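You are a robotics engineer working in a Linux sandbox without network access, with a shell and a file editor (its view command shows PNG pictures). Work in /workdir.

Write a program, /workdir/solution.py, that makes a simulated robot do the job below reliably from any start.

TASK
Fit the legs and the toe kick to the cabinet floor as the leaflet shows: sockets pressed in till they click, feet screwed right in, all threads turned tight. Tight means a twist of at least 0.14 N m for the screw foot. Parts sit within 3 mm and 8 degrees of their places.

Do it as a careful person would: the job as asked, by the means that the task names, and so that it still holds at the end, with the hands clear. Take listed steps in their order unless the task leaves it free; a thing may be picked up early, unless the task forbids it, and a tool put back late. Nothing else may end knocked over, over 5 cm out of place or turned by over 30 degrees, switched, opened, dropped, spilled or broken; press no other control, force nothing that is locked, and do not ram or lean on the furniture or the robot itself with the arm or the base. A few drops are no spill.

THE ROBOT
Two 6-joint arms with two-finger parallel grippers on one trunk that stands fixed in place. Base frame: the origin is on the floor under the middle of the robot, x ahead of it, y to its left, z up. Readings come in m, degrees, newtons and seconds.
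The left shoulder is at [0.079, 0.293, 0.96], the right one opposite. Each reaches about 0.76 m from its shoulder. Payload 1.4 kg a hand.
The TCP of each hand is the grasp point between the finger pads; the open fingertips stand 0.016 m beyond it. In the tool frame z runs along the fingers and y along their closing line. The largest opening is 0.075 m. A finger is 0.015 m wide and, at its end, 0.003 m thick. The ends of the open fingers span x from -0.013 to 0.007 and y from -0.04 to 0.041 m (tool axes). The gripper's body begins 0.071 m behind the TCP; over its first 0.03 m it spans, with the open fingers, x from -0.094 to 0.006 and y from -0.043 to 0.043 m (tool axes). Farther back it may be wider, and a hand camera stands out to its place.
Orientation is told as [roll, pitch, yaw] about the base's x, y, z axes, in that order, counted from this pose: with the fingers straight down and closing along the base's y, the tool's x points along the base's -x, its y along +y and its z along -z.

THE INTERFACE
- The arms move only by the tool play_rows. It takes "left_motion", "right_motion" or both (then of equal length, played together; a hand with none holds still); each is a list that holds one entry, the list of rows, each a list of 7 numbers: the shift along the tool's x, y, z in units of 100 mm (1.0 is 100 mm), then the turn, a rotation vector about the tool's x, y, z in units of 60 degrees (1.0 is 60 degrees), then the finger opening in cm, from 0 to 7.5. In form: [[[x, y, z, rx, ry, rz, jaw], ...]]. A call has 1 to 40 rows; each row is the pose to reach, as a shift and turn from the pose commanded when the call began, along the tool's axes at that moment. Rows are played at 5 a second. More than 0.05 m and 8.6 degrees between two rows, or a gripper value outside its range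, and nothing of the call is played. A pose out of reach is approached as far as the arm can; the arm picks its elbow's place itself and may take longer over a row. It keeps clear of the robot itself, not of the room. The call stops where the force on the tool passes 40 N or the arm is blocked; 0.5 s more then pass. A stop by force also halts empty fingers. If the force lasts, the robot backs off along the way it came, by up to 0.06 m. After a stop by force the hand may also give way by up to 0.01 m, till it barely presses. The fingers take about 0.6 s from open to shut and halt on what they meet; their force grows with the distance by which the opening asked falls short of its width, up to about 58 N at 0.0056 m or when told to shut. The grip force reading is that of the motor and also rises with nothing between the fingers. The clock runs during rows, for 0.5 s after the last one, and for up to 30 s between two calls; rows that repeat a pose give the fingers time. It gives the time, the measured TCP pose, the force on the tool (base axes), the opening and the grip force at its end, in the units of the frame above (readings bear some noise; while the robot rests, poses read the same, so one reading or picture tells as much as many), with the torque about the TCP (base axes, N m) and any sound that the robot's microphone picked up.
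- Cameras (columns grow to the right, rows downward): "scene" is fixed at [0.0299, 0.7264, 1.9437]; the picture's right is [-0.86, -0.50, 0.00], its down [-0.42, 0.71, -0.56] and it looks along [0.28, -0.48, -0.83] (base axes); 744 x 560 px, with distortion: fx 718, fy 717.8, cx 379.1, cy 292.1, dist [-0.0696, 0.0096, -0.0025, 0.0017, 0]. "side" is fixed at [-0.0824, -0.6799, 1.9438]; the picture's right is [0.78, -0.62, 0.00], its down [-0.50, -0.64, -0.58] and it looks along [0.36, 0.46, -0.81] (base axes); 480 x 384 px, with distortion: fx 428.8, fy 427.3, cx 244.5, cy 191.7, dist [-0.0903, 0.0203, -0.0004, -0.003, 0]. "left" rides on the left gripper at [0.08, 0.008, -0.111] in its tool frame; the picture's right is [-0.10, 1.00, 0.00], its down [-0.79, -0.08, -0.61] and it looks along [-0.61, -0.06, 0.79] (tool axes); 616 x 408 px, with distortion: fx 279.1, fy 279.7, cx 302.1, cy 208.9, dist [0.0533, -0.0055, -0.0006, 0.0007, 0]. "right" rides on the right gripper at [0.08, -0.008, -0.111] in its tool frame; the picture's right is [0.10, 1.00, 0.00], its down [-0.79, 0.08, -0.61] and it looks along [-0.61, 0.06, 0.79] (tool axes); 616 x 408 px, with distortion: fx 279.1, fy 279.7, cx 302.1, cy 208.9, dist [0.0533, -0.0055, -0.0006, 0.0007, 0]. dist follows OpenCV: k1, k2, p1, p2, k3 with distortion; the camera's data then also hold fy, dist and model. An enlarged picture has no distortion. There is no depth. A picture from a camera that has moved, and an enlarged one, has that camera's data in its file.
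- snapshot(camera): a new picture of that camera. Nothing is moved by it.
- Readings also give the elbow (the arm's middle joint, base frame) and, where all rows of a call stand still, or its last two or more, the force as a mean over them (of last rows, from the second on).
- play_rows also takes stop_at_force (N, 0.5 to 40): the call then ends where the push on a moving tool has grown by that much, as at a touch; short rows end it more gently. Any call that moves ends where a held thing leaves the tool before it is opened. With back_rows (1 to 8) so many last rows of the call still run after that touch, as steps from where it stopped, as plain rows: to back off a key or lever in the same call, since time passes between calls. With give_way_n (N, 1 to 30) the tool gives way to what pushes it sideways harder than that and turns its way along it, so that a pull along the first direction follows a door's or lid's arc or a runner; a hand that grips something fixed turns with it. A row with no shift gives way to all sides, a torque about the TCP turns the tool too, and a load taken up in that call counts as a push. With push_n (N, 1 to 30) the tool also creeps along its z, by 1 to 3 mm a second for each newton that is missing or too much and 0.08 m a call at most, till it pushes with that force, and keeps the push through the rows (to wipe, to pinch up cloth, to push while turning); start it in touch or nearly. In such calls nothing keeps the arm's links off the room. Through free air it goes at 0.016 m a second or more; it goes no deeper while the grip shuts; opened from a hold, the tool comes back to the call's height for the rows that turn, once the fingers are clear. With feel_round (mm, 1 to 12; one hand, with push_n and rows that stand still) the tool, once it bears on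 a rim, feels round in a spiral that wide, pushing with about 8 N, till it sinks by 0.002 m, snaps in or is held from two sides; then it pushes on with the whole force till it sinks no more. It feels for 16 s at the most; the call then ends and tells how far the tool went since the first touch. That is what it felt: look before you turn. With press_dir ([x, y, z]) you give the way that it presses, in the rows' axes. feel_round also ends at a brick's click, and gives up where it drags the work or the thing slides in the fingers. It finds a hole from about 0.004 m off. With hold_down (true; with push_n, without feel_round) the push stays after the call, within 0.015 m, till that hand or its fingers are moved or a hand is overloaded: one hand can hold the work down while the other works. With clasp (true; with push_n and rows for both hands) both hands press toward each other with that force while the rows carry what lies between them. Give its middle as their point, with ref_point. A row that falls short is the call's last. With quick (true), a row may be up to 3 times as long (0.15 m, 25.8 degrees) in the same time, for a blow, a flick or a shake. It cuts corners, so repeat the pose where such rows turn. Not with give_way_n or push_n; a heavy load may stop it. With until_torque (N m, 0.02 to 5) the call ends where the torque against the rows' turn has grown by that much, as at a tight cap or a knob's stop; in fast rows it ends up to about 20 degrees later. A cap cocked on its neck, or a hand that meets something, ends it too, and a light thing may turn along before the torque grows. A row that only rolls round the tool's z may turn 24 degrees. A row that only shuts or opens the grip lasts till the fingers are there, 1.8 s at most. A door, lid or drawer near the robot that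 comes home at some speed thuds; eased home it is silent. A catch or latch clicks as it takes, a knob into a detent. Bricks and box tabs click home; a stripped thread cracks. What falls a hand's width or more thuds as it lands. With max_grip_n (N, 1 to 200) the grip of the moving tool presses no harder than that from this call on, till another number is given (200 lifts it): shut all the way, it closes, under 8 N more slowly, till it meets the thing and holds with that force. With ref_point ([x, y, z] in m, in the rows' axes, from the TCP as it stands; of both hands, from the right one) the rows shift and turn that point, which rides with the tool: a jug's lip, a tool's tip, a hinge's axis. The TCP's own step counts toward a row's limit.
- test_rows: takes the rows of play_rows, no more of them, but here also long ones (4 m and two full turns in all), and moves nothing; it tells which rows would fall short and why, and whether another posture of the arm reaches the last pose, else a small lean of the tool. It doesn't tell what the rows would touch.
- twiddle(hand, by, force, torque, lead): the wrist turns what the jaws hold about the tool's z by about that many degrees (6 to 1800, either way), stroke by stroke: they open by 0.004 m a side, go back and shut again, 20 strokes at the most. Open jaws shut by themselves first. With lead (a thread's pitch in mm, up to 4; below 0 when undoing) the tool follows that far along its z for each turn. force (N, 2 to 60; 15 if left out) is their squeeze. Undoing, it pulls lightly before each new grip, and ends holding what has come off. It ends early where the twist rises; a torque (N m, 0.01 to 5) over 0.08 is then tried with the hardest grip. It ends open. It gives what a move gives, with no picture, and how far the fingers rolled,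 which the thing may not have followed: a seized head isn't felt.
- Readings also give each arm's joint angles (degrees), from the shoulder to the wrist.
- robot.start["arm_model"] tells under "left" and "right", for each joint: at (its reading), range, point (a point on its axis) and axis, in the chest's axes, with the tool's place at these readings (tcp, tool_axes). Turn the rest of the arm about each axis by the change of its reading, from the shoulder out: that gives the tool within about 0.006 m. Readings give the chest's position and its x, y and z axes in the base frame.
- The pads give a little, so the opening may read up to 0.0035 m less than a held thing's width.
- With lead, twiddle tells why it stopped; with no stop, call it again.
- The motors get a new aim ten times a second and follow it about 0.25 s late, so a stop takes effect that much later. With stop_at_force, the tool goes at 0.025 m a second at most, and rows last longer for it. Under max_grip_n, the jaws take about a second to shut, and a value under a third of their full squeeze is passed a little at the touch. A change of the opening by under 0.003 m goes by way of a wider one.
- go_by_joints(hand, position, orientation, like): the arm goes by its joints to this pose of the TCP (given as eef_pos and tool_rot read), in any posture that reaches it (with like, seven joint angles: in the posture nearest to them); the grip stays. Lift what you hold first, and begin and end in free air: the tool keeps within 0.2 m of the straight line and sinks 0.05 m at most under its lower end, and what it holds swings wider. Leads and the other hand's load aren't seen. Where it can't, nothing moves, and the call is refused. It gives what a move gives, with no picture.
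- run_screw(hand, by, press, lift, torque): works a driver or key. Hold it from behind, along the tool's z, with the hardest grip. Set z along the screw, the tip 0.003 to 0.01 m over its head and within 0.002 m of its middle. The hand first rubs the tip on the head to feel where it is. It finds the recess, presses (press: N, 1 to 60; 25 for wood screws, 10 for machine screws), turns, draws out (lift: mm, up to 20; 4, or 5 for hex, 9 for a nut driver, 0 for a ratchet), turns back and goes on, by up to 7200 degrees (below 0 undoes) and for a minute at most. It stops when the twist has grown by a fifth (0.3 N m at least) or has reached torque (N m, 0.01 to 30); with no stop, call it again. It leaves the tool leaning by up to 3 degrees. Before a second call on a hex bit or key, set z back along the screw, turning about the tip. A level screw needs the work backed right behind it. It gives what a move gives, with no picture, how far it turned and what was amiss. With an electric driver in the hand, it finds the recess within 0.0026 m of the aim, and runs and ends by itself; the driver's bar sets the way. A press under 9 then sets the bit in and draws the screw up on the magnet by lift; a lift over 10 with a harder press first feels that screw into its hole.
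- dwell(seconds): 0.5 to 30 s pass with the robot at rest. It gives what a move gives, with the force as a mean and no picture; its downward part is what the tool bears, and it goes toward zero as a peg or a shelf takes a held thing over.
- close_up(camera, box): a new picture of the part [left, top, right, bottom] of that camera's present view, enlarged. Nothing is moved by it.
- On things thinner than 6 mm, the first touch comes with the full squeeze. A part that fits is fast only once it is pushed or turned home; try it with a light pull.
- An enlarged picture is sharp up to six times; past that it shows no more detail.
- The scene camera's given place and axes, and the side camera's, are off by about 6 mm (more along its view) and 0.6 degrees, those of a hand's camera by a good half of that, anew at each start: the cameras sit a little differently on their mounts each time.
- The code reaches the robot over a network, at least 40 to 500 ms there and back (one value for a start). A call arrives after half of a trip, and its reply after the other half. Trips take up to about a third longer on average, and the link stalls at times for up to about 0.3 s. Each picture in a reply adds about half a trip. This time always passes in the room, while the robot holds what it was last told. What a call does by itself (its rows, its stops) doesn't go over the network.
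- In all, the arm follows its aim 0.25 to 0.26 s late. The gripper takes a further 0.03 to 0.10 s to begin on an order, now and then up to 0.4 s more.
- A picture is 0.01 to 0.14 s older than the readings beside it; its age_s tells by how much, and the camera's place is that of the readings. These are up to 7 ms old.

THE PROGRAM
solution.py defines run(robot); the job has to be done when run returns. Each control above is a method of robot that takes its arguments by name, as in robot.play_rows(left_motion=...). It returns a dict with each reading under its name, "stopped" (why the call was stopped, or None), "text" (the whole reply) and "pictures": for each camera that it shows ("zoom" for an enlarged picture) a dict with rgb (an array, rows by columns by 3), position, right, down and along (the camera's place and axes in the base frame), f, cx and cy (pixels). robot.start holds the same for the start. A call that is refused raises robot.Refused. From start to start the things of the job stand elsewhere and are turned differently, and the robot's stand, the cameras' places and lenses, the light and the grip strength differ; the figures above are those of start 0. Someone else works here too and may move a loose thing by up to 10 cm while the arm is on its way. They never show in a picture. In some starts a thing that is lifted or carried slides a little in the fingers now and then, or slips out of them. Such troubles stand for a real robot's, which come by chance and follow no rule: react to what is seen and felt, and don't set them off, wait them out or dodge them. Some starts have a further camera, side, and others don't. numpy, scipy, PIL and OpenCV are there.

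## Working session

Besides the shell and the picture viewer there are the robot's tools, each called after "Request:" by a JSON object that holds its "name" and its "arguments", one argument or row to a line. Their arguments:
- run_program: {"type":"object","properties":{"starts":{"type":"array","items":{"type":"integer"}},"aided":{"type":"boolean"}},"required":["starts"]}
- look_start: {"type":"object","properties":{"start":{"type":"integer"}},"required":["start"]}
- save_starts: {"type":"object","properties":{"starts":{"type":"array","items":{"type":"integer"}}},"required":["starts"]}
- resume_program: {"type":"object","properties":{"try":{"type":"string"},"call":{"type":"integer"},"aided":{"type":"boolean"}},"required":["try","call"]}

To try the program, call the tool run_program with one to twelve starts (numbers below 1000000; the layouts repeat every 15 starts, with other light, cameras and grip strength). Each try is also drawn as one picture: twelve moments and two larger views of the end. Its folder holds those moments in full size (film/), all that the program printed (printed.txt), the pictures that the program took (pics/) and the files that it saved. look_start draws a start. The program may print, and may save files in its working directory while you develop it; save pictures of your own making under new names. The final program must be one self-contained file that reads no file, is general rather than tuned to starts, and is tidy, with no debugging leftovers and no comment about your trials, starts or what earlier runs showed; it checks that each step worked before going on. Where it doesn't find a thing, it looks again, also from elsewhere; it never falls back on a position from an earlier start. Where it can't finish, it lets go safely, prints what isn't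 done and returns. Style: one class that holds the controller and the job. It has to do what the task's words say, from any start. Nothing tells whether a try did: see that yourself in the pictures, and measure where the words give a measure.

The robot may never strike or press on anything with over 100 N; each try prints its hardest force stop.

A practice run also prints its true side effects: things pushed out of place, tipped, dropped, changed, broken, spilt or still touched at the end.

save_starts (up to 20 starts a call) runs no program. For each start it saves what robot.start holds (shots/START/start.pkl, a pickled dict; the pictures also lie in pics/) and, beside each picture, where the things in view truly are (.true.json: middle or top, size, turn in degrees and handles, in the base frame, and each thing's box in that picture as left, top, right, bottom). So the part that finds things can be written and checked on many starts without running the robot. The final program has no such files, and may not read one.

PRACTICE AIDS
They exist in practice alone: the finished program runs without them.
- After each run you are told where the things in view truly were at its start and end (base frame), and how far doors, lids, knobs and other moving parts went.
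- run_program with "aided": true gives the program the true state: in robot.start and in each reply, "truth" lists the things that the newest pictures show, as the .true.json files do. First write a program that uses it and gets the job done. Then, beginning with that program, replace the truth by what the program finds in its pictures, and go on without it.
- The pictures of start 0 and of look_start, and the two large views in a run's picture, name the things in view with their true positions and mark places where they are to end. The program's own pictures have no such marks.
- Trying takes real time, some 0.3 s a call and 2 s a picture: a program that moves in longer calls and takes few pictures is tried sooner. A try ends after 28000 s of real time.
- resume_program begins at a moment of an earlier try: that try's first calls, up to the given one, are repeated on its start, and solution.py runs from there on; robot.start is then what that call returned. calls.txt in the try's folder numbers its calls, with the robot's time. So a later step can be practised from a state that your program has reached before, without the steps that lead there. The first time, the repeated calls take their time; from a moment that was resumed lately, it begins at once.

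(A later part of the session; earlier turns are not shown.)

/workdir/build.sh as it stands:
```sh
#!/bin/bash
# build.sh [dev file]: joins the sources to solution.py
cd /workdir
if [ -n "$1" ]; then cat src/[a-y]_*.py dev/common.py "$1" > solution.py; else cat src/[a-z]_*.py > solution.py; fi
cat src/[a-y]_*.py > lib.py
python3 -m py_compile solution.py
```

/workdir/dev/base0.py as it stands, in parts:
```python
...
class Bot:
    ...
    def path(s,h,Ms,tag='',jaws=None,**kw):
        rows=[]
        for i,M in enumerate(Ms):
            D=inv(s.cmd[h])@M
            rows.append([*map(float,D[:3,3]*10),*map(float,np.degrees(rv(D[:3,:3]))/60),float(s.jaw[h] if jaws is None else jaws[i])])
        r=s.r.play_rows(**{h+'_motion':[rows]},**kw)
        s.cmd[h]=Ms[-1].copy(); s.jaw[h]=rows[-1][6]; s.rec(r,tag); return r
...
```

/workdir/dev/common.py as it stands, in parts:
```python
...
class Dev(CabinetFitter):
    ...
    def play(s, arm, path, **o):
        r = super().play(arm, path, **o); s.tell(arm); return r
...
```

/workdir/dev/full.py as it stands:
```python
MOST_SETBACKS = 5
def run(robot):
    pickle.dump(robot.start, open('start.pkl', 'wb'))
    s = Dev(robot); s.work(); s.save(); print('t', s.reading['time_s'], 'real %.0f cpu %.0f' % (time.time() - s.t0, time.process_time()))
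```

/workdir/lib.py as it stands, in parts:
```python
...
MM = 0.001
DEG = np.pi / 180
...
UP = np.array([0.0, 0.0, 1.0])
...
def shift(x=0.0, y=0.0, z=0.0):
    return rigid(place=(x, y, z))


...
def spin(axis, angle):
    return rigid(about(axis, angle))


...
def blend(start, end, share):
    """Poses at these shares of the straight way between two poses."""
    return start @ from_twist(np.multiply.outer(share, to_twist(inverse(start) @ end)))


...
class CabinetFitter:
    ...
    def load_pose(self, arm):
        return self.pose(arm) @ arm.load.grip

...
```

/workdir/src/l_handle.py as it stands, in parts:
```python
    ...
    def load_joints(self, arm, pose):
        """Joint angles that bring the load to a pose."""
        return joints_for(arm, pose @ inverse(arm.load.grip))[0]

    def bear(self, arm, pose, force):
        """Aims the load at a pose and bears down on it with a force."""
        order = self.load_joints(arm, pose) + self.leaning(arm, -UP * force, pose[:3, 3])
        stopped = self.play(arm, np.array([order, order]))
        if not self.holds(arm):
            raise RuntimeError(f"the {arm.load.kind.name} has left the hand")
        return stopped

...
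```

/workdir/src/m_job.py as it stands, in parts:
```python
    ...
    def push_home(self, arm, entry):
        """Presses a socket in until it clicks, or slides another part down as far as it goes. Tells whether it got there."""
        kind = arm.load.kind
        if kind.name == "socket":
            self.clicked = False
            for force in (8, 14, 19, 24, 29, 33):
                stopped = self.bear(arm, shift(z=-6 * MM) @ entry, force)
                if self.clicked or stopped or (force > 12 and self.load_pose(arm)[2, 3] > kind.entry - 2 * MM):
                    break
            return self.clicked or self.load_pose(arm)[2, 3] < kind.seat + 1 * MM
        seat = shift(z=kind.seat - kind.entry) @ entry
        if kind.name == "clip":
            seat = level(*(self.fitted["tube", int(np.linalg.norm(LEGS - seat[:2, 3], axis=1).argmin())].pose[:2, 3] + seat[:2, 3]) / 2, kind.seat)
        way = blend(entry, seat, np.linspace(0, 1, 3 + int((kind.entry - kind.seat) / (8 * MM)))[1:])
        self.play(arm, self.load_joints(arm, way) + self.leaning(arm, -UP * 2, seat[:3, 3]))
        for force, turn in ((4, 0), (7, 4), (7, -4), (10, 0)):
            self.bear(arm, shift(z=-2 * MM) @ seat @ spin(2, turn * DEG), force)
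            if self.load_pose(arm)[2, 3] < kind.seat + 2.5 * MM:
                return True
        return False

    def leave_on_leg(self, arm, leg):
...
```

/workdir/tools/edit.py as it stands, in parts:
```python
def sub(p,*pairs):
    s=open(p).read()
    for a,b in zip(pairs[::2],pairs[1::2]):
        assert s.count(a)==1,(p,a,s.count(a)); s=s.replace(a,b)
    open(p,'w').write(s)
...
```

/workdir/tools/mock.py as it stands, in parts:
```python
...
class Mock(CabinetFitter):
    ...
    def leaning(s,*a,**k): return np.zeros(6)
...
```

```bash
cd /workdir && cat src/a_geometry.py
```

```text
"""Fits the legs and the toe kick to the cabinet floor.

Everything is worked out in the floor's frame: the origin lies on the bench under the middle of the hole
pattern, x points to the floor's back, y to its left and z up. Lengths are in metres, angles in radians.
"""
import itertools
from functools import lru_cache
from types import SimpleNamespace

import cv2
import numpy as np
from scipy import ndimage
from scipy.optimize import least_squares
from scipy.spatial import ConvexHull
from scipy.spatial.distance import cdist
from scipy.spatial.transform import Rotation

MM = 0.001
DEG = np.pi / 180
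HANDS = ("left", "right")
BENCH_HEIGHT = 0.74
FLOOR_TOP = 18 * MM
FLOOR_X = (-0.1552, 0.1248)
FLOOR_Y = (-0.18, 0.18)
LEGS = np.array([(0.075, 0.12), (0.075, -0.12), (-0.075, 0.12), (-0.075, -0.12)])
FRONT_LEGS = (2, 3)
PEGS = np.array([(x, y) for x in (-19 * MM, 19 * MM) for y in (-19 * MM, 19 * MM)])
HOLES = np.array([(*(leg + peg), FLOOR_TOP) for leg in LEGS for peg in PEGS])
UP = np.array([0.0, 0.0, 1.0])
FINGERS_DOWN = np.diag([-1.0, 1.0, -1.0])
OPEN = 75 * MM
STIFFNESS = np.array([80.0, 80.0, 80.0, 10.0, 10.0, 10.0])  # N m per radian that a joint trails its aim


# ---------------------------------------------------------------------------------------------- rigid poses

def rigid(axes=np.eye(3), place=(0.0, 0.0, 0.0)):
    """4 x 4 poses from axes and places; both may be stacks."""
    axes, place = np.asarray(axes, float), np.asarray(place, float)
    pose = np.zeros(np.broadcast_shapes(axes.shape[:-2], place.shape[:-1]) + (4, 4))
    pose[..., :3, :3], pose[..., :3, 3], pose[..., 3, 3] = axes, place, 1.0
    return pose


def shift(x=0.0, y=0.0, z=0.0):
    return rigid(place=(x, y, z))


def about(axis, angle):
    """Turns about the x (0), y (1) or z (2) axis."""
    angle = np.asarray(angle, float)
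    axes = np.zeros(angle.shape + (3, 3))
    i, j = (axis + 1) % 3, (axis + 2) % 3
    axes[..., axis, axis] = 1.0
    axes[..., i, i] = axes[..., j, j] = np.cos(angle)
    axes[..., j, i] = np.sin(angle)
    axes[..., i, j] = -np.sin(angle)
    return axes


def spin(axis, angle):
    return rigid(about(axis, angle))


def level(x, y, z, yaw=0.0):
    return rigid(about(2, yaw), (x, y, z))


def inverse(pose):
    axes = np.swapaxes(pose[..., :3, :3], -1, -2)
    return rigid(axes, -(axes @ pose[..., :3, 3:])[..., 0])


def carry(pose, points):
    return np.asarray(points) @ np.swapaxes(pose[..., :3, :3], -1, -2) + pose[..., None, :3, 3]


def from_twist(twist):
    """The pose with this shift and rotation vector."""
    twist = np.asarray(twist, float)
    return rigid(Rotation.from_rotvec(twist[..., 3:]).as_matrix(), twist[..., :3])


def to_twist(pose):
    return np.concatenate([pose[..., :3, 3], Rotation.from_matrix(pose[..., :3, :3]).as_rotvec()], -1)


def blend(start, end, share):
    """Poses at these shares of the straight way between two poses."""
    return start @ from_twist(np.multiply.outer(share, to_twist(inverse(start) @ end)))


def heading(pose):
    return np.arctan2(pose[..., 1, 0], pose[..., 0, 0])


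def lean(pose):
    return np.arccos(np.clip(pose[..., 2, 2], -1, 1))


def wrap(angle, period=2 * np.pi):
    return (angle + period / 2) % period - period / 2


def unit(vector):
    return vector / np.maximum(np.linalg.norm(vector, axis=-1, keepdims=True), 1e-12)


def apart(a, b):
    """Distance between the origins of two poses."""
    return np.linalg.norm(a[..., :3, 3] - b[..., :3, 3], axis=-1)


def tool_pose(place, yaw=0.0, pitch=0.0):
    """A hand whose fingers close level and lean by pitch towards yaw, with the camera below them."""
    return rigid(about(2, yaw) @ about(1, -np.asarray(pitch)) @ FINGERS_DOWN, place)


# ----------------------------------------------------------------------------------------------- kinematics
# Joints: swivel, shoulder, elbow, wrist pitch, wrist bend, roll.

def arm_links(model, chest):
    """Link lengths and joint limits out of the robot's own description of an arm."""
    point, axis = np.array(model["point"]) + chest, np.array(model["axis"])
    at, limits = np.radians(model["at"]), np.radians(model["range"])
    outward = np.cross(axis[1], UP)
    upper, fore = point[3] - point[1], point[4] - point[3]
    wrist = point[5] - axis[5] * (axis[5] @ (point[5] - point[4]))
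    swivel = np.abs(limits[0]).min()
    return SimpleNamespace(
        base=np.array([*point[0, :2], point[1, 2]]), shoulder=outward @ (point[1] - point[0]),
        upper=np.linalg.norm(upper), fore=np.linalg.norm(fore), wrist=np.linalg.norm(wrist - point[4]),
        crank=np.arctan2(outward @ fore, fore[2]) - at[1] - at[3],
        tcp=np.array(model["tool_axes"]) @ (np.array(model["tcp"]) + chest - wrist),
        limits=np.array([(-swivel, swivel), limits[1], limits[3], limits[4], limits[5] - np.pi / 2, limits[6]]))


def arm_points(links, joints):
    """Places of the elbow, the wrist's pitch axis and the wrist's centre."""
    swivel, shoulder, elbow, pitch = np.moveaxis(joints, -1, 0)[:4]
    out, up, points = links.shoulder, 0.0, []
    for length, angle in ((links.upper, shoulder), (links.fore, shoulder + elbow + links.crank),
                          (links.wrist, shoulder + elbow + pitch)):
        out, up = out + length * np.sin(angle), up + length * np.cos(angle)
        points.append(links.base + np.stack([out * np.cos(swivel), out * np.sin(swivel), up], -1))
    return points


def forward(links, joints):
    axes = (about(2, joints[..., 0]) @ about(1, joints[..., 1:4].sum(-1))
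            @ about(0, joints[..., 4]) @ about(2, joints[..., 5]))
    return rigid(axes, arm_points(links, joints)[2] + axes @ links.tcp)


def backward(links, pose):
    """Joints for a pose, elbow up, and the length by which the arm could still stretch."""
    wrist = pose[..., :3, 3] - pose[..., :3, :3] @ links.tcp - links.base
    swivel = np.arctan2(wrist[..., 1], wrist[..., 0])
    axes = about(2, -swivel) @ pose[..., :3, :3]
    slope = np.arctan2(axes[..., 0, 2], axes[..., 2, 2]) % (2 * np.pi)
    out = np.hypot(wrist[..., 0], wrist[..., 1]) - links.shoulder - links.wrist * np.sin(slope)
    up = wrist[..., 2] - links.wrist * np.cos(slope)
    span = np.hypot(out, up)
    fold = np.arccos(np.clip((span ** 2 - links.upper ** 2 - links.fore ** 2) / (2 * links.upper * links.fore), -1, 1))
    shoulder = np.arctan2(out, up) - np.arctan2(links.fore * np.sin(fold), links.upper + links.fore * np.cos(fold))
    elbow = fold - links.crank
    joints = np.stack([swivel, shoulder, elbow, slope - shoulder - elbow, -np.arcsin(np.clip(axes[..., 1, 2], -1, 1)),
                       np.arctan2(axes[..., 1, 0], axes[..., 1, 1])], -1)
    return joints, links.upper + links.fore - span


def jacobian(links, joints):
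    """Shift and turn of the TCP, in the base's axes, per radian of each joint."""
    step = 1e-5
    here, moved = forward(links, joints), forward(links, joints + step * np.eye(6))
    turn = Rotation.from_matrix(moved[:, :3, :3] @ here[:3, :3].T).as_rotvec()
    return np.hstack([moved[:, :3, 3] - here[:3, 3], turn]).T / step


# What the readings don't tell is held in one vector of errors per arm.
ZEROS, SAG, PLAY, OFFSET, STAND, MOUNT = (slice(*ends) for ends in ((0, 6), (6, 12), (12, 18), (18, 21), (21, 27), (27, 33)))
ERROR_SPREAD = np.r_[np.array([0.5, 0.7, 0.7, 3, 3, 3]) * DEG, np.array([0.01, 0.4, 0.4, 0.5, 0.4, 0.01]) * DEG, [0.1 * DEG] * 6,
                     [2.5 * MM] * 3, np.array([15, 15, 6]) * MM, [1 * DEG] * 3, [2.5 * MM] * 3, [0.3 * DEG] * 3]
WRIST_LEVERS = np.array([(0.23, 0, -0.015), (0, 0.08, -0.05), (-0.054, 0, -0.015)])  # the offset per radian of the wrist's zeros
OVERTRAVEL = 5 * DEG  # how far beyond the motors' range the links have their stops


def joint_errors(errors, joints, play=0.0):
    """How far the links stand from what the motors read."""
    shoulder, fore, slope = (joints[..., 1:n].sum(-1) for n in (2, 3, 4))
    none, hand = np.zeros_like(slope), np.sin(slope) * np.cos(joints[..., 4])
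    load = np.stack([none, np.sin(shoulder) + 0.7 * np.sin(fore) + 0.2 * hand - 1, np.sin(fore) + 0.3 * hand - 1,
                     hand, np.sin(joints[..., 4]) * np.cos(slope), none], -1)
    return errors[ZEROS] + errors[SAG] * load + errors[PLAY] * play


def hand_offset(errors):
    """A shift of the hand that is the same in all postures, except that it costs reach near full stretch."""
    return WRIST_LEVERS @ errors[ZEROS][3:] + errors[OFFSET]


def outreach(links, joints):
    """The direction from the shoulder to the wrist's pitch axis, and how much farther the arm could stretch."""
    way = arm_points(links, joints)[1] - links.base - links.shoulder * about(2, joints[..., 0])[..., 0]
    return unit(way), links.upper + links.fore - np.linalg.norm(way, axis=-1)


def true_stand(arm, errors):
    """From the robot's base frame to the floor's frame, as this arm sees it."""
    return arm.stand @ rigid(place=arm.links.base) @ from_twist(errors[STAND]) @ rigid(place=hand_offset(errors) - arm.links.base)


def true_pose(arm, joints, play=0.0, errors=None):
    errors = arm.errors if errors is None else errors
    angles = joints + joint_errors(errors, joints, play)
    way, stretch = outreach(arm.links, angles)
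    along = np.abs(way @ hand_offset(errors))
    lost = along ** 2 / np.maximum(4 * stretch, along + 1e-9)
    return true_stand(arm, errors) @ rigid(place=-lost[..., None] * way) @ forward(arm.links, angles)


def joints_for(arm, pose):
    """Motor angles that truly put the TCP at a pose, and how much room (radians) the tightest joint has left."""
    links, offset, pose = arm.links, hand_offset(arm.errors), inverse(true_stand(arm, arm.errors)) @ pose
    angles, stretch = backward(links, pose)
    way = outreach(links, angles)[0]
    along = np.abs(way @ offset)
    lost = stretch - np.maximum(stretch + np.sqrt(np.maximum(stretch ** 2 - along ** 2, 0)), along) / 2
    angles = backward(links, rigid(place=lost[..., None] * way) @ pose)[0]
    joints, bodily = angles - joint_errors(arm.errors, angles), backward(links, rigid(place=offset) @ pose)[0]
    room, more = (np.minimum(one - links.limits[:, 0], links.limits[:, 1] - one).min(-1) for one in (joints, bodily))
    spare = 2 * (stretch - along) / (links.upper + links.fore)
    return joints, np.min([room, more + OVERTRAVEL, np.sign(spare) * np.sqrt(np.abs(spare)) - 4 * DEG], 0)
```

```bash
cd /workdir && cat tools/edit.py && python3 - <<'E'
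import sys; sys.path.insert(0,'tools')
from edit import *
sub('src/m_job.py','''        way = blend(entry, seat, np.linspace(0, 1, 3 + int((kind.entry - kind.seat) / (8 * MM)))[1:])
        self.play(arm, self.load_joints(arm, way) + self.leaning(arm, -UP * 2, seat[:3, 3]))
        for force, turn in ((4, 0), (7, 4), (7, -4), (10, 0)):
            self.bear(arm, shift(z=-2 * MM) @ seat @ spin(2, turn * DEG), force)
            if self.load_pose(arm)[2, 3] < kind.seat + 2.5 * MM:
                return True
        return False
''','''        for force, turn in ((3, 0), (4, 4), (4, -4), (6, 8), (6, -8), (9, 0)):
            height = np.inf
            while self.load_pose(arm)[2, 3] < height - 3 * MM:
                height = self.load_pose(arm)[2, 3]
                share = (kind.entry - max(height - (6 if turn else 12) * MM, kind.seat - 2 * MM)) / (kind.entry - kind.seat)
                self.bear(arm, blend(entry, seat, share) @ spin(2, turn * DEG), force)
                if self.load_pose(arm)[2, 3] < kind.seat + 2.5 * MM:
                    return True
        return False
''')
sub('src/l_handle.py','''        stopped = self.play(arm, np.array([order, order]))
''','''        stopped = self.play(arm, np.array([(arm.aim + order) / 2, order, order]))
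''')
E
./build.sh && export OMP_NUM_THREADS=1 OPENBLAS_NUM_THREADS=1 && (timeout 400 python3 tools/mock.py 2,10 -4 > /tmp/m1.txt 2>&1 & timeout 400 python3 tools/mock.py 14,8 -4 > /tmp/m2.txt 2>&1; wait; cat /tmp/m1.txt /tmp/m2.txt | cut -c1-1500)
```

```text
def sub(p,*pairs):
    s=open(p).read()
    for a,b in zip(pairs[::2],pairs[1::2]):
        assert s.count(a)==1,(p,a,s.count(a)); s=s.replace(a,b)
    open(p,'w').write(s)
def between(p,a,b,new):
    s=open(p).read(); i=s.index(a); j=s.index(b,i) if b else len(s); open(p,'w').write(s[:i]+new+s[j:])
The legs and the toe kick are fitted.
== 2 sim 1033 cpu 21 calls 394 pics 118 Rsocket(-117,-355)p5 leg1 p5 Rsocket(-112,254)p15 leg0 p15 Rsocket(-159,-271)p0 leg3 p0 Lsocket(13,474)p0 leg2 p0 Ltube(-145,327)p20 leg0 p20 Ltube(131,470)p20 leg2 p20 Ltube(253,207)p40 leg3 p40 Ltube(285,285)p55 leg1 p55 Rclip(-96,-439)p0 leg2 p0 Rclip(211,-283)p25 leg3 p25 Rfoot(41,-436)p5 leg1 p5 screwR 180 p0 Rfoot(186,-391)p25 leg0 p25 screwL 135 p30 Rfoot(-73,-265)p0 leg3 p0 screwR 180 p0 Rfoot(73,-355)p5 leg2 p5 screwL 180 p0 Rtoe kick(217,-32)p32 Ltoe kick(-134,-0)p5
The legs and the toe kick are fitted.
== 10 sim 1040 cpu 24 calls 397 pics 122 Lsocket(-114,257)p0 leg0 p0 Rsocket(-112,-233)p0 leg1 p0 Rsocket(-119,-362)p5 leg3 p5 Lsocket(-120,408)p0 leg2 p0 Ltube(120,435)p20 leg0 p20 Ltube(4,441)p30 leg1 p30 Ltube(205,222)p20 leg3 p20 Ltube(145,217)p20 leg2 p20 Rclip(173,-274)p5 leg3 p5 Rclip(270,-177)p30 down(0,-0)t0 Rclip(0,-0)p5 leg2 p5 Rfoot(39,-443)p5 leg1 p5 screwR 180 p0 Rfoot(195,-423)p30 leg0 p30 screwL 180 p0 Rfoot(-149,-447)p0 leg3 p0 screwR 180 p0 Rfoot(320,-299)p40 leg2 p40 screwL 180 p0 Rtoe kick(191,-16)p23 Ltoe kick(-134,-0)p0
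The legs and the toe kick are fitted.
== 14 sim 1054 cpu 18 calls 410 pics 118 Rsocket(-125,-327)p10 leg1 p10 Lsocket(-115,323)p15 leg0 p15 Lsocket(-146,240)p0 leg2 p0 Rsocket(-161,-419)p0 leg3 p0 Ltube(61,466)p20 leg0 p20 Ltube(-21,456)p45 leg1 p45 Ltube(-128,471)p20 leg2 p20 Ltube(269,282)p55 leg3 p55 Rclip(194,-433)p40 leg3 p40 Rclip(240,-317)p40 leg2 p40 Rfoot(-76,-443)p20 leg1 p20 screwR 140 p25 Rfoot(14,-448)p45 leg0 p45 screwL 130 p30 Rfoot(238,-194)p45 leg3 p45 screwR 180 p0 Rfoot(285,-424)p60 leg2 p60 screwL 180 p0 Ltoe kick(202,73)p41 Ltoe kick(-134,0)p0
The legs and the toe kick are fitted.
== 8 sim 1305 cpu 51 calls 528 pics 171 Lsocket(-136,347)p10 leg0 p10 Rsocket(-134,-271)p25 leg1 p25 Rsocket(-134,-378)p0 leg3 p0 Lsocket(-128,252)p0 leg2 p0 Ltube(-27,453)p20 leg0 p20 Ltube(-144,432)p35 leg1 p35 Ltube(37,437)p20 leg2 p20 Ltube(218,261)p40 leg3 p40 NIPRclip(254,-288)p45 way(-42,-56) c14 NIPRclip(213,-344)p35 way(-46,-53) c19 NIPRclip(166,-396)p30 way(-30,18) c24 Rclip(137,-378)p30 leg3 p30 Ltoe kick(190,-6)p38 NIPRclip(261,-103)p55 way(-42,-56) c33 NIPRclip(219,-159)p45 way(-45,-54) c8 Rclip(174,-213)p35 down(0,-0)t0 Lclip(0,-0)p0 leg2 p0 Rfoot(125,-433)p30 leg1 p30 screwR 115 p40 Rfoot(-13,-437)p5 leg3 p5 screwR 180 p0 Rfoot(-13,-331)p40 leg2 p40 screwL 180 p0 Rfoot(151,-310)p28 down(-0,-0)t60 Lfoot(-0,-0)p35 leg0 p25 screwL 150 p20 Rtoe kick(-134,0)p10
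```

```bash
cd /workdir && cp -r src old/src_1850 && ./build.sh dev/full.py
```

```text
(no output)
```

Request:
{"name": "run_program", "arguments": {
  "starts": [45,46,48,49,51,53,54,55,56,57,58,59],
  "aided": true
}}

```text
start 45: the program ran to its end; ended at 1307 s after 788 calls; force stops 0; side effects: none; picture: runs/019_start45/film.png
truly, at the start (base frame, m): leg tube middle [0.417, 0.432, 0.785], turned -178.0 degrees; leg tube middle [0.334, 0.312, 0.785], turned 158.0 degrees; leg tube middle [0.5, 0.156, 0.775], turned 9.0 degrees; leg tube middle [0.65, 0.239, 0.785], turned -56.0 degrees; toe kick clip middle [0.569, -0.467, 0.749], turned 17.0 degrees; toe kick clip middle [0.766, -0.366, 0.749], turned -111.0 degrees; toe kick middle [0.638, -0.019, 0.796], turned -87.0 degrees; leg socket middle [0.329, -0.257, 0.758], turned -100.0 degrees; screw foot middle [0.422, -0.265, 0.767], turned -83.0 degrees; leg socket middle [0.335, 0.223, 0.758], turned -62.0 degrees; screw foot middle [0.629, -0.267, 0.761], turned -59.0 degrees; leg socket middle [0.327, -0.362, 0.758], turned -79.0 degrees; screw foot middle [0.433, -0.447, 0.761], turned -29.0 degrees; leg socket middle [0.32, 0.435, 0.758], turned 139.0 degrees; screw foot middle [0.322, -0.464, 0.761], turned 142.0 degrees; holder block middle [0.472, -0.304, 0.752], turned -83.0 degrees
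truly, at the end (base frame, m): leg tube middle [0.523, 0.1, 0.81], turned 178.0 degrees; leg tube middle [0.373, 0.1, 0.81], turned 180.0 degrees; leg tube middle [0.373, -0.14, 0.811], turned 90.0 degrees; leg tube middle [0.521, -0.14, 0.811], turned -90.0 degrees; toe kick clip middle [0.365, -0.14, 0.795], turned -90.0 degrees; toe kick clip middle [0.365, 0.1, 0.795], turned -90.0 degrees; toe kick middle [0.332, -0.02, 0.808], turned -90.0 degrees; leg socket middle [0.523, -0.14, 0.768], turned -90.0 degrees; screw foot middle [0.373, 0.1, 0.857], turned -53.0 degrees; leg socket middle [0.373, 0.1, 0.767], turned 0.0 degrees; screw foot middle [0.523, 0.1, 0.857], turned -30.0 degrees; leg socket middle [0.373, -0.14, 0.768], turned 0.0 degrees; screw foot middle [0.373, -0.14, 0.857], turned 33.0 degrees; leg socket middle [0.523, 0.1, 0.767], turned 90.0 degrees; screw foot middle [0.52, -0.14, 0.858], turned -173.0 degrees; blue lead middle [0.358, 0.58, 0.743]
Setback: the socket isn't where it was seen.
The legs and the toe kick are fitted.
t 1304.5 real 2531 cpu 121

start 46: the program ran to its end; ended at 978 s after 578 calls; force stops 0; side effects: none; picture: runs/019_start46/film.png
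truly, at the start (base frame, m): leg tube middle [0.381, 0.374, 0.785], turned -94.0 degrees; leg tube middle [0.327, 0.367, 0.785], turned 7.0 degrees; leg tube middle [0.574, 0.223, 0.785], turned 175.0 degrees; leg tube middle [0.532, 0.164, 0.785], turned -171.0 degrees; toe kick clip middle [0.703, -0.497, 0.749], turned 161.0 degrees; toe kick clip middle [0.616, -0.446, 0.749], turned -1.0 degrees; toe kick middle [0.622, -0.068, 0.796], turned -91.0 degrees; leg socket middle [0.277, -0.309, 0.758], turned -94.0 degrees; screw foot middle [0.389, -0.302, 0.767], turned -92.0 degrees; leg socket middle [0.285, 0.183, 0.758], turned 7.0 degrees; screw foot middle [0.43, -0.504, 0.761], turned -1.0 degrees; leg socket middle [0.268, -0.403, 0.758], turned 86.0 degrees; screw foot middle [0.603, -0.338, 0.761], turned 154.0 degrees; leg socket middle [0.277, 0.269, 0.758], turned -78.0 degrees; screw foot middle [0.347, -0.503, 0.761], turned 42.0 degrees; holder block middle [0.425, 0.24, 0.752], turned -90.0 degrees
truly, at the end (base frame, m): leg tube middle [0.323, 0.049, 0.811], turned 180.0 degrees; leg tube middle [0.473, 0.049, 0.81], turned 0.0 degrees; leg tube middle [0.322, -0.19, 0.811], turned 88.0 degrees; leg tube middle [0.472, -0.19, 0.81], turned -179.0 degrees; toe kick clip middle [0.642, -0.472, 0.759], turned -132.0 degrees; toe kick clip middle [0.315, 0.049, 0.795], turned -90.0 degrees; toe kick middle [0.622, -0.068, 0.796], turned -91.0 degrees; leg socket middle [0.473, -0.19, 0.767], turned -90.0 degrees; screw foot middle [0.389, -0.302, 0.767], turned -92.0 degrees; leg socket middle [0.323, 0.05, 0.768], turned 0.0 degrees; screw foot middle [0.43, -0.504, 0.761], turned -1.0 degrees; leg socket middle [0.323, -0.19, 0.768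], turned 90.0 degrees; screw foot middle [0.603, -0.338, 0.761], turned 154.0 degrees; leg socket middle [0.473, 0.05, 0.767], turned -90.0 degrees; screw foot middle [0.347, -0.503, 0.761], turned 42.0 degrees; holder block middle [0.432, -0.349, 0.752], turned -92.0 degrees
Setback: no clip is to be seen.
Setback: no clip is to be seen.
Setback: no clip is to be seen.
Setback: no clip is to be seen.
Setback: no clip is to be seen.
Setback: no clip is to be seen.
Not done: 1 x clip, 4 x foot, 4 x screwing a foot tight, the toe kick.
t 977.6 real 1780 cpu 136

start 48: the program ran to its end; ended at 1132 s after 659 calls; force stops 0; side effects: none; picture: runs/019_start48/film.png
truly, at the start (base frame, m): leg tube middle [0.688, 0.192, 0.757], turned -117.0 degrees; leg tube middle [0.663, 0.142, 0.785], turned 146.0 degrees; leg tube middle [0.516, 0.421, 0.785], turned -70.0 degrees; leg tube middle [0.565, 0.246, 0.757], turned 120.0 degrees; toe kick clip middle [0.583, -0.291, 0.749], turned -165.0 degrees; toe kick clip middle [0.615, -0.394, 0.749], turned 148.0 degrees; toe kick middle [0.579, -0.02, 0.796], turned -90.0 degrees; leg socket middle [0.304, -0.248, 0.758], turned 86.0 degrees; screw foot middle [0.398, -0.264, 0.767], turned -85.0 degrees; leg socket middle [0.255, 0.25, 0.758], turned 41.0 degrees; screw foot middle [0.246, -0.452, 0.761], turned 72.0 degrees; leg socket middle [0.3, -0.329, 0.758], turned -124.0 degrees; screw foot middle [0.488, -0.256, 0.767], turned -85.0 degrees; leg socket middle [0.389, 0.412, 0.758], turned 126.0 degrees; screw foot middle [0.467, -0.454, 0.761], turned 0.0 degrees; holder block middle [0.433, 0.262, 0.752], turned -87.0 degrees
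truly, at the end (base frame, m): leg tube middle [0.323, 0.1, 0.811], turned -180.0 degrees; leg tube middle [0.473, -0.14, 0.811], turned 178.0 degrees; leg tube middle [0.472, 0.1, 0.81], turned -89.0 degrees; leg tube middle [0.323, -0.14, 0.811], turned 0.0 degrees; toe kick clip middle [0.315, 0.1, 0.795], turned -90.0 degrees; toe kick clip middle [0.315, -0.14, 0.795], turned -91.0 degrees; toe kick middle [0.281, -0.019, 0.808], turned -90.0 degrees; leg socket middle [0.473, -0.14, 0.768], turned -180.0 degrees; screw foot middle [0.323, -0.14, 0.857], turned -70.0 degrees; leg socket middle [0.473, 0.1, 0.767], turned 0.0 degrees; screw foot middle [0.472, 0.1, 0.857], turned -152.0 degrees; leg socket middle [0.323, -0.14, 0.768], turned -90.0 degrees; screw foot middle [0.323, 0.1, 0.857], turned -40.0 degrees; leg socket middle [0.323, 0.1, 0.768], turned 90.0 degrees; screw foot middle [0.473, -0.14, 0.857], turned 43.0 degrees; blue lead middle [0.309, 0.58, 0.743]
The legs and the toe kick are fitted.
t 1129.3 real 2171 cpu 107

start 49: the program ran to its end; ended at 1398 s after 743 calls; force stops 0; side effects: none; picture: runs/019_start49/film.png
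truly, at the start (base frame, m): leg tube middle [0.441, 0.36, 0.785], turned 9.0 degrees; leg tube middle [0.716, 0.162, 0.785], turned 109.0 degrees; leg tube middle [0.447, 0.419, 0.785], turned -121.0 degrees; leg tube middle [0.528, 0.142, 0.785], turned 176.0 degrees; toe kick clip middle [0.747, -0.292, 0.749], turned -91.0 degrees; toe kick clip middle [0.529, -0.516, 0.749], turned 88.0 degrees; toe kick middle [0.679, -0.07, 0.796], turned -90.0 degrees; leg socket middle [0.362, -0.318, 0.758], turned 90.0 degrees; screw foot middle [0.413, -0.398, 0.76], turned -91.0 degrees; leg socket middle [0.357, 0.168, 0.758], turned -116.0 degrees; screw foot middle [0.686, -0.377, 0.761], turned -28.0 degrees; leg socket middle [0.404, -0.513, 0.758], turned 151.0 degrees; screw foot middle [0.622, -0.526, 0.761], turned -90.0 degrees; leg socket middle [0.356, 0.267, 0.758], turned -176.0 degrees; screw foot middle [0.352, -0.401, 0.761], turned -168.0 degrees; blue lead middle [0.409, 0.53, 0.743]
truly, at the end (base frame, m): leg tube middle [0.422, -0.19, 0.81], turned -90.0 degrees; leg tube middle [0.572, -0.19, 0.811], turned 89.0 degrees; leg tube middle [0.423, 0.05, 0.811], turned 179.0 degrees; leg tube middle [0.573, 0.05, 0.81], turned 179.0 degrees; toe kick clip middle [0.415, 0.05, 0.795], turned -90.0 degrees; toe kick clip middle [0.414, -0.19, 0.795], turned -90.0 degrees; toe kick middle [0.381, -0.069, 0.808], turned -90.0 degrees; leg socket middle [0.422, -0.19, 0.767], turned 90.0 degrees; screw foot middle [0.422, -0.19, 0.857], turned 6.0 degrees; leg socket middle [0.573, 0.05, 0.767], turned -90.0 degrees; screw foot middle [0.423, 0.05, 0.857], turned 16.0 degrees; leg socket middle [0.572, -0.19, 0.768], turned 180.0 degrees; screw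 foot middle [0.573, 0.05, 0.857], turned -45.0 degrees; leg socket middle [0.423, 0.05, 0.768], turned 180.0 degrees; screw foot middle [0.572, -0.191, 0.857], turned -138.0 degrees; blue lead middle [0.409, 0.53, 0.743]
The legs and the toe kick are fitted.
t 1394.1 real 2568 cpu 164

start 51: the program ran to its end; ended at 1304 s after 731 calls; force stops 0; side effects: none; picture: runs/019_start51/film.png
truly, at the start (base frame, m): leg tube middle [0.339, 0.527, 0.785], turned 160.0 degrees; leg tube middle [0.664, 0.224, 0.785], turned -120.0 degrees; leg tube middle [0.547, 0.482, 0.757], turned 156.0 degrees; leg tube middle [0.467, 0.283, 0.791], turned -99.0 degrees; toe kick clip middle [0.559, -0.203, 0.749], turned 76.0 degrees; toe kick clip middle [0.684, -0.349, 0.749], turned 109.0 degrees; toe kick middle [0.579, 0.03, 0.796], turned -90.0 degrees; leg socket middle [0.263, -0.319, 0.758], turned -127.0 degrees; screw foot middle [0.658, -0.189, 0.761], turned 137.0 degrees; leg socket middle [0.269, 0.282, 0.758], turned -178.0 degrees; screw foot middle [0.573, -0.305, 0.761], turned 22.0 degrees; leg socket middle [0.26, -0.404, 0.758], turned -168.0 degrees; screw foot middle [0.657, 0.007, 0.761], turned -50.0 degrees; leg socket middle [0.268, 0.432, 0.758], turned -80.0 degrees; screw foot middle [0.485, -0.423, 0.761], turned 87.0 degrees; holder block middle [0.43, 0.334, 0.752], turned -99.0 degrees
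truly, at the end (base frame, m): leg tube middle [0.473, 0.15, 0.81], turned 90.0 degrees; leg tube middle [0.323, -0.09, 0.811], turned 180.0 degrees; leg tube middle [0.323, 0.15, 0.811], turned 0.0 degrees; leg tube middle [0.473, -0.091, 0.81], turned 180.0 degrees; toe kick clip middle [0.315, -0.09, 0.795], turned -91.0 degrees; toe kick clip middle [0.315, 0.15, 0.795], turned -90.0 degrees; toe kick middle [0.281, 0.031, 0.808], turned -90.0 degrees; leg socket middle [0.473, -0.09, 0.767], turned 90.0 degrees; screw foot middle [0.473, 0.15, 0.857], turned 168.0 degrees; leg socket middle [0.473, 0.15, 0.767], turned 0.0 degrees; screw foot middle [0.323, -0.09, 0.857], turned 67.0 degrees; leg socket middle [0.323, -0.09, 0.768], turned -90.0 degrees; screw foot middle [0.323, 0.15, 0.857], turned -54.0 degrees; leg socket middle [0.323, 0.15, 0.768], turned -90.0 degrees; screw foot middle [0.473, -0.091, 0.857], turned 133.0 degrees; blue lead middle [0.309, 0.63, 0.743]
The legs and the toe kick are fitted.
t 1299.9 real 2485 cpu 93

start 53: the program ran to its end; ended at 1294 s after 758 calls; force stops 0; side effects: none; picture: runs/019_start53/film.png
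truly, at the start (base frame, m): leg tube middle [0.485, 0.517, 0.785], turned -68.0 degrees; leg tube middle [0.304, 0.512, 0.785], turned 38.0 degrees; leg tube middle [0.666, 0.34, 0.785], turned 170.0 degrees; leg tube middle [0.421, 0.533, 0.785], turned 103.0 degrees; toe kick clip middle [0.709, -0.015, 0.749], turned 179.0 degrees; toe kick clip middle [0.702, -0.199, 0.749], turned -177.0 degrees; toe kick middle [0.631, 0.078, 0.796], turned -94.0 degrees; leg socket middle [0.313, -0.192, 0.758], turned 38.0 degrees; screw foot middle [0.572, -0.353, 0.761], turned 37.0 degrees; leg socket middle [0.32, 0.331, 0.758], turned -113.0 degrees; screw foot middle [0.435, -0.25, 0.767], turned -95.0 degrees; leg socket middle [0.314, -0.299, 0.758], turned -171.0 degrees; screw foot middle [0.588, -0.228, 0.759], turned -125.0 degrees; leg socket middle [0.312, 0.427, 0.758], turned -82.0 degrees; screw foot middle [0.434, -0.357, 0.761], turned 178.0 degrees; holder block middle [0.483, -0.209, 0.752], turned -95.0 degrees
truly, at the end (base frame, m): leg tube middle [0.373, 0.2, 0.811], turned -90.0 degrees; leg tube middle [0.523, 0.2, 0.81], turned 0.0 degrees; leg tube middle [0.373, -0.04, 0.811], turned 90.0 degrees; leg tube middle [0.523, -0.04, 0.81], turned -2.0 degrees; toe kick clip middle [0.365, 0.2, 0.795], turned -90.0 degrees; toe kick clip middle [0.365, -0.04, 0.795], turned -90.0 degrees; toe kick middle [0.332, 0.08, 0.808], turned -90.0 degrees; leg socket middle [0.523, -0.04, 0.767], turned 0.0 degrees; screw foot middle [0.523, 0.2, 0.857], turned -81.0 degrees; leg socket middle [0.373, 0.2, 0.768], turned -90.0 degrees; screw foot middle [0.373, -0.04, 0.857], turned -50.0 degrees; leg socket middle [0.373, -0.04, 0.768], turned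 180.0 degrees; screw foot middle [0.372, 0.2, 0.858], turned -129.0 degrees; leg socket middle [0.523, 0.2, 0.767], turned -90.0 degrees; screw foot middle [0.523, -0.04, 0.857], turned -142.0 degrees; blue lead middle [0.359, 0.68, 0.743]
The legs and the toe kick are fitted.
t 1292.2 real 2698 cpu 287

start 54: the program ran to its end; ended at 1386 s after 811 calls; force stops 0; side effects: none; picture: runs/019_start54/film.png
truly, at the start (base frame, m): leg tube middle [0.277, 0.327, 0.785], turned -105.0 degrees; leg tube middle [0.444, 0.191, 0.791], turned -89.0 degrees; leg tube middle [0.325, 0.264, 0.785], turned 69.0 degrees; leg tube middle [0.567, 0.357, 0.785], turned -14.0 degrees; toe kick clip middle [0.722, -0.235, 0.749], turned -171.0 degrees; toe kick clip middle [0.382, -0.511, 0.749], turned -54.0 degrees; toe kick middle [0.645, -0.109, 0.796], turned -88.0 degrees; leg socket middle [0.285, -0.293, 0.758], turned 91.0 degrees; screw foot middle [0.368, -0.314, 0.761], turned -155.0 degrees; leg socket middle [0.346, 0.171, 0.758], turned -106.0 degrees; screw foot middle [0.632, -0.376, 0.761], turned -3.0 degrees; leg socket middle [0.315, -0.419, 0.758], turned -100.0 degrees; screw foot middle [0.491, -0.515, 0.761], turned 180.0 degrees; leg socket middle [0.409, 0.39, 0.758], turned -23.0 degrees; screw foot middle [0.764, -0.487, 0.761], turned 107.0 degrees; holder block middle [0.489, 0.236, 0.752], turned -89.0 degrees
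truly, at the end (base frame, m): leg tube middle [0.373, -0.19, 0.811], turned 90.0 degrees; leg tube middle [0.523, -0.19, 0.81], turned -90.0 degrees; leg tube middle [0.373, 0.05, 0.81], turned 0.0 degrees; leg tube middle [0.523, 0.05, 0.81], turned -2.0 degrees; toe kick clip middle [0.365, 0.05, 0.795], turned -90.0 degrees; toe kick clip middle [0.365, -0.19, 0.795], turned -90.0 degrees; toe kick middle [0.332, -0.069, 0.808], turned -90.0 degrees; leg socket middle [0.373, -0.19, 0.768], turned 90.0 degrees; screw foot middle [0.373, -0.19, 0.857], turned -111.0 degrees; leg socket middle [0.523, 0.05, 0.767], turned -90.0 degrees; screw foot middle [0.523, 0.05, 0.857], turned 26.0 degrees; leg socket middle [0.523, -0.19, 0.767], turned -90.0 degrees; screw foot middle [0.523, -0.19, 0.857], turned -121.0 degrees; leg socket middle [0.373, 0.05, 0.767], turned 0.0 degrees; screw foot middle [0.373, 0.05, 0.857], turned 167.0 degrees; blue lead middle [0.359, 0.53, 0.743]
Setback: the clip isn't seen in the hand.
The legs and the toe kick are fitted.
t 1382.6 real 2610 cpu 118

start 55: the program ran to its end; ended at 1288 s after 705 calls; force stops 0; side effects: none; picture: runs/019_start55/film.png
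truly, at the start (base frame, m): leg tube middle [0.351, 0.421, 0.785], turned 176.0 degrees; leg tube middle [0.467, 0.415, 0.785], turned 122.0 degrees; leg tube middle [0.492, 0.197, 0.785], turned 89.0 degrees; leg tube middle [0.552, 0.202, 0.785], turned 56.0 degrees; toe kick clip middle [0.515, -0.288, 0.749], turned -140.0 degrees; toe kick clip middle [0.612, -0.203, 0.749], turned -40.0 degrees; toe kick middle [0.534, -0.036, 0.796], turned -94.0 degrees; leg socket middle [0.235, -0.253, 0.758], turned -120.0 degrees; screw foot middle [0.198, -0.467, 0.761], turned 79.0 degrees; leg socket middle [0.233, 0.237, 0.758], turned 149.0 degrees; screw foot middle [0.386, -0.463, 0.761], turned -74.0 degrees; leg socket middle [0.228, -0.382, 0.758], turned 31.0 degrees; screw foot middle [0.542, -0.443, 0.761], turned 176.0 degrees; leg socket middle [0.227, 0.388, 0.758], turned 96.0 degrees; screw foot middle [0.667, -0.319, 0.761], turned -72.0 degrees; holder block middle [0.375, 0.29, 0.752], turned -90.0 degrees
truly, at the end (base frame, m): leg tube middle [0.423, -0.14, 0.811], turned 89.0 degrees; leg tube middle [0.274, 0.1, 0.81], turned 90.0 degrees; leg tube middle [0.275, -0.14, 0.811], turned 0.0 degrees; leg tube middle [0.424, 0.1, 0.81], turned 0.0 degrees; toe kick clip middle [0.266, -0.14, 0.796], turned -90.0 degrees; toe kick clip middle [0.266, 0.1, 0.795], turned -90.0 degrees; toe kick middle [0.233, -0.021, 0.808], turned -90.0 degrees; leg socket middle [0.423, -0.14, 0.768], turned 0.0 degrees; screw foot middle [0.275, -0.14, 0.858], turned 154.0 degrees; leg socket middle [0.423, 0.1, 0.767], turned 180.0 degrees; screw foot middle [0.423, -0.14, 0.857], turned -13.0 degrees; leg socket middle [0.273, 0.1, 0.767], turned 90.0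 degrees; screw foot middle [0.424, 0.1, 0.857], turned -121.0 degrees; leg socket middle [0.273, -0.14, 0.768], turned 90.0 degrees; screw foot middle [0.274, 0.1, 0.857], turned -13.0 degrees; blue lead middle [0.259, 0.58, 0.743]
The legs and the toe kick are fitted.
t 1283.4 real 2450 cpu 99

start 56: the program ran to its end; ended at 544 s after 343 calls; force stops 0; side effects: none; picture: runs/019_start56/film.png
truly, at the start (base frame, m): leg tube middle [0.291, 0.298, 0.785], turned -147.0 degrees; leg tube middle [0.653, 0.213, 0.785], turned -20.0 degrees; leg tube middle [0.446, 0.439, 0.785], turned 160.0 degrees; leg tube middle [0.582, 0.247, 0.785], turned -141.0 degrees; toe kick clip middle [0.661, -0.108, 0.749], turned -68.0 degrees; toe kick clip middle [0.61, -0.455, 0.749], turned 152.0 degrees; toe kick middle [0.578, -0.018, 0.796], turned -88.0 degrees; leg socket middle [0.272, -0.254, 0.758], turned -69.0 degrees; screw foot middle [0.324, -0.478, 0.761], turned 52.0 degrees; leg socket middle [0.275, 0.222, 0.758], turned -68.0 degrees; screw foot middle [0.71, -0.37, 0.761], turned 105.0 degrees; leg socket middle [0.267, -0.344, 0.758], turned 100.0 degrees; screw foot middle [0.214, -0.462, 0.761], turned -102.0 degrees; leg socket middle [0.292, 0.378, 0.758], turned 53.0 degrees; screw foot middle [0.578, -0.32, 0.761], turned -175.0 degrees; holder block middle [0.425, 0.29, 0.752], turned -90.0 degrees
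truly, at the end (base frame, m): leg tube middle [0.322, -0.14, 0.811], turned -180.0 degrees; leg tube middle [0.322, 0.1, 0.811], turned -90.0 degrees; leg tube middle [0.473, 0.1, 0.811], turned 89.0 degrees; leg tube middle [0.472, -0.141, 0.811], turned -179.0 degrees; toe kick clip middle [0.661, -0.108, 0.749], turned -68.0 degrees; toe kick clip middle [0.314, 0.1, 0.795], turned -91.0 degrees; toe kick middle [0.578, -0.018, 0.796], turned -88.0 degrees; leg socket middle [0.472, -0.14, 0.768], turned 0.0 degrees; screw foot middle [0.324, -0.478, 0.761], turned 52.0 degrees; leg socket middle [0.323, 0.1, 0.768], turned 0.0 degrees; screw foot middle [0.71, -0.37, 0.761], turned 105.0 degrees; leg socket middle [0.322, -0.14, 0.768], turned 90.0 degrees; screw foot middle [0.214, -0.462, 0.761], turned -102.0 degrees; leg socket middle [0.473, 0.1, 0.768], turned -90.0 degrees; screw foot middle [0.578, -0.32, 0.761], turned -175.0 degrees; blue lead middle [0.309, 0.58, 0.743]
Setback: the clip isn't where it was seen.
Setback: the clip isn't where it was seen.
Setback: no clip is to be seen.
Setback: the clip isn't where it was seen.
Setback: the right arm was stopped: right hand out of reach, approached as far as the arm can.
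Setback: the clip isn't where it was seen.
Not done: 1 x clip, 4 x foot, 4 x screwing a foot tight, the toe kick.
t 543.5 real 1153 cpu 133

start 57: the program ran to its end; ended at 1140 s after 741 calls; force stops 0; side effects: none; picture: runs/019_start57/film.png
truly, at the start (base frame, m): leg tube middle [0.393, 0.347, 0.785], turned 83.0 degrees; leg tube middle [0.579, 0.334, 0.785], turned 157.0 degrees; leg tube middle [0.686, 0.128, 0.785], turned 17.0 degrees; leg tube middle [0.737, 0.21, 0.785], turned 7.0 degrees; toe kick clip middle [0.653, -0.451, 0.749], turned -6.0 degrees; toe kick clip middle [0.637, -0.547, 0.749], turned -59.0 degrees; toe kick middle [0.702, -0.192, 0.796], turned -107.0 degrees; leg socket middle [0.385, -0.349, 0.758], turned -101.0 degrees; screw foot middle [0.741, -0.514, 0.761], turned 45.0 degrees; leg socket middle [0.391, 0.168, 0.758], turned -41.0 degrees; screw foot middle [0.473, -0.36, 0.767], turned 17.0 degrees; leg socket middle [0.363, -0.462, 0.758], turned -95.0 degrees; screw foot middle [0.564, -0.355, 0.767], turned -86.0 degrees; leg socket middle [0.381, 0.259, 0.758], turned 51.0 degrees; screw foot middle [0.42, -0.557, 0.761], turned 113.0 degrees; holder block middle [0.525, 0.19, 0.752], turned -90.0 degrees
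truly, at the end (base frame, m): leg tube middle [0.423, 0.0, 0.81], turned 0.0 degrees; leg tube middle [0.574, 0.0, 0.811], turned 89.0 degrees; leg tube middle [0.423, -0.24, 0.811], turned 0.0 degrees; leg tube middle [0.573, -0.24, 0.811], turned -91.0 degrees; toe kick clip middle [0.416, 0.0, 0.795], turned -91.0 degrees; toe kick clip middle [0.415, -0.24, 0.795], turned -91.0 degrees; toe kick middle [0.381, -0.119, 0.808], turned -90.0 degrees; leg socket middle [0.573, -0.24, 0.768], turned -90.0 degrees; screw foot middle [0.423, 0.0, 0.857], turned 91.0 degrees; leg socket middle [0.573, 0.0, 0.768], turned -90.0 degrees; screw foot middle [0.423, -0.24, 0.857], turned 46.0 degrees; leg socket middle [0.423, -0.24, 0.768], turned -90.0 degrees; screw foot middle [0.574, 0.0, 0.857], turned -58.0 degrees; leg socket middle [0.423, 0.0, 0.767], turned 90.0 degrees; screw foot middle [0.573, -0.24, 0.857], turned 157.0 degrees; blue lead middle [0.409, 0.48, 0.743]
The legs and the toe kick are fitted.
t 1138.0 real 2308 cpu 85

start 58: the program ran to its end; ended at 1464 s after 751 calls; force stops 0; side effects: none; picture: runs/019_start58/film.png
truly, at the start (base frame, m): leg tube middle [0.514, 0.388, 0.785], turned -121.0 degrees; leg tube middle [0.554, 0.221, 0.785], turned 66.0 degrees; leg tube middle [0.661, 0.299, 0.785], turned -172.0 degrees; leg tube middle [0.424, 0.152, 0.775], turned -180.0 degrees; toe kick clip middle [0.653, -0.074, 0.749], turned 74.0 degrees; toe kick clip middle [0.649, -0.239, 0.749], turned 84.0 degrees; toe kick middle [0.579, -0.02, 0.796], turned -90.0 degrees; leg socket middle [0.289, -0.277, 0.758], turned 150.0 degrees; screw foot middle [0.388, -0.475, 0.761], turned -20.0 degrees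; leg socket middle [0.247, 0.235, 0.758], turned -74.0 degrees; screw foot middle [0.312, -0.473, 0.761], turned 2.0 degrees; leg socket middle [0.287, -0.383, 0.758], turned 16.0 degrees; screw foot middle [0.654, 0.026, 0.761], turned -88.0 degrees; leg socket middle [0.367, 0.441, 0.758], turned 23.0 degrees; screw foot middle [0.653, -0.345, 0.761], turned 26.0 degrees; holder block middle [0.393, 0.295, 0.752], turned -90.0 degrees
truly, at the end (base frame, m): leg tube middle [0.473, 0.1, 0.811], turned 179.0 degrees; leg tube middle [0.472, -0.14, 0.81], turned -2.0 degrees; leg tube middle [0.323, -0.14, 0.81], turned 90.0 degrees; leg tube middle [0.323, 0.101, 0.81], turned 90.0 degrees; toe kick clip middle [0.315, -0.139, 0.795], turned -90.0 degrees; toe kick clip middle [0.315, 0.101, 0.795], turned -90.0 degrees; toe kick middle [0.281, -0.02, 0.808], turned -90.0 degrees; leg socket middle [0.323, 0.1, 0.767], turned -90.0 degrees; screw foot middle [0.323, 0.101, 0.857], turned 36.0 degrees; leg socket middle [0.322, -0.14, 0.767], turned -90.0 degrees; screw foot middle [0.472, -0.14, 0.857], turned 61.0 degrees; leg socket middle [0.472, -0.14, 0.767], turned 90.0 degrees; screw foot middle [0.323, -0.14, 0.857], turned -116.0 degrees; leg socket middle [0.473, 0.1, 0.768], turned -90.0 degrees; screw foot middle [0.473, 0.1, 0.857], turned 86.0 degrees; holder block middle [0.425, -0.33, 0.752], turned -90.0 degrees
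Setback: the foot isn't seen on its leg.
Setback: there is no clear way for the left arm.
Setback: there is no clear way for the left arm.
Setback: there is no clear way for the left arm.
The legs and the toe kick are fitted.
t 1458.7 real 2862 cpu 159

start 59: the program ran to its end; ended at 1080 s after 730 calls; force stops 0; side effects: none; picture: runs/019_start59/film.png
truly, at the start (base frame, m): leg tube middle [0.426, 0.436, 0.785], turned -102.0 degrees; leg tube middle [0.716, 0.262, 0.785], turned -163.0 degrees; leg tube middle [0.319, 0.451, 0.785], turned 83.0 degrees; leg tube middle [0.508, 0.446, 0.785], turned 126.0 degrees; toe kick clip middle [0.679, -0.335, 0.749], turned -107.0 degrees; toe kick clip middle [0.637, -0.446, 0.749], turned -146.0 degrees; toe kick middle [0.645, 0.053, 0.796], turned -97.0 degrees; leg socket middle [0.322, -0.347, 0.758], turned -104.0 degrees; screw foot middle [0.732, -0.444, 0.761], turned -164.0 degrees; leg socket middle [0.301, 0.22, 0.758], turned -178.0 degrees; screw foot middle [0.371, -0.463, 0.761], turned -61.0 degrees; leg socket middle [0.286, -0.439, 0.758], turned 80.0 degrees; screw foot middle [0.685, -0.214, 0.761], turned -45.0 degrees; leg socket middle [0.332, 0.303, 0.758], turned -35.0 degrees; screw foot middle [0.461, -0.468, 0.761], turned -167.0 degrees; holder block middle [0.475, -0.33, 0.752], turned -90.0 degrees
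truly, at the end (base frame, m): leg tube middle [0.374, 0.1, 0.81], turned -90.0 degrees; leg tube middle [0.373, -0.14, 0.811], turned 180.0 degrees; leg tube middle [0.523, -0.141, 0.81], turned 0.0 degrees; leg tube middle [0.523, 0.099, 0.81], turned 89.0 degrees; toe kick clip middle [0.366, 0.1, 0.795], turned -90.0 degrees; toe kick clip middle [0.365, -0.14, 0.795], turned -90.0 degrees; toe kick middle [0.332, -0.02, 0.808], turned -90.0 degrees; leg socket middle [0.523, -0.141, 0.767], turned 0.0 degrees; screw foot middle [0.374, 0.1, 0.857], turned -104.0 degrees; leg socket middle [0.523, 0.099, 0.767], turned 180.0 degrees; screw foot middle [0.523, -0.141, 0.857], turned -31.0 degrees; leg socket middle [0.373, -0.14, 0.768], turned 90.0 degrees; screw foot middle [0.523, 0.099, 0.857], turned -2.0 degrees; leg socket middle [0.373, 0.1, 0.767], turned 0.0 degrees; screw foot middle [0.373, -0.14, 0.857], turned -106.0 degrees; blue lead middle [0.359, 0.58, 0.743]
The legs and the toe kick are fitted.
t 1077.9 real 2232 cpu 81
```

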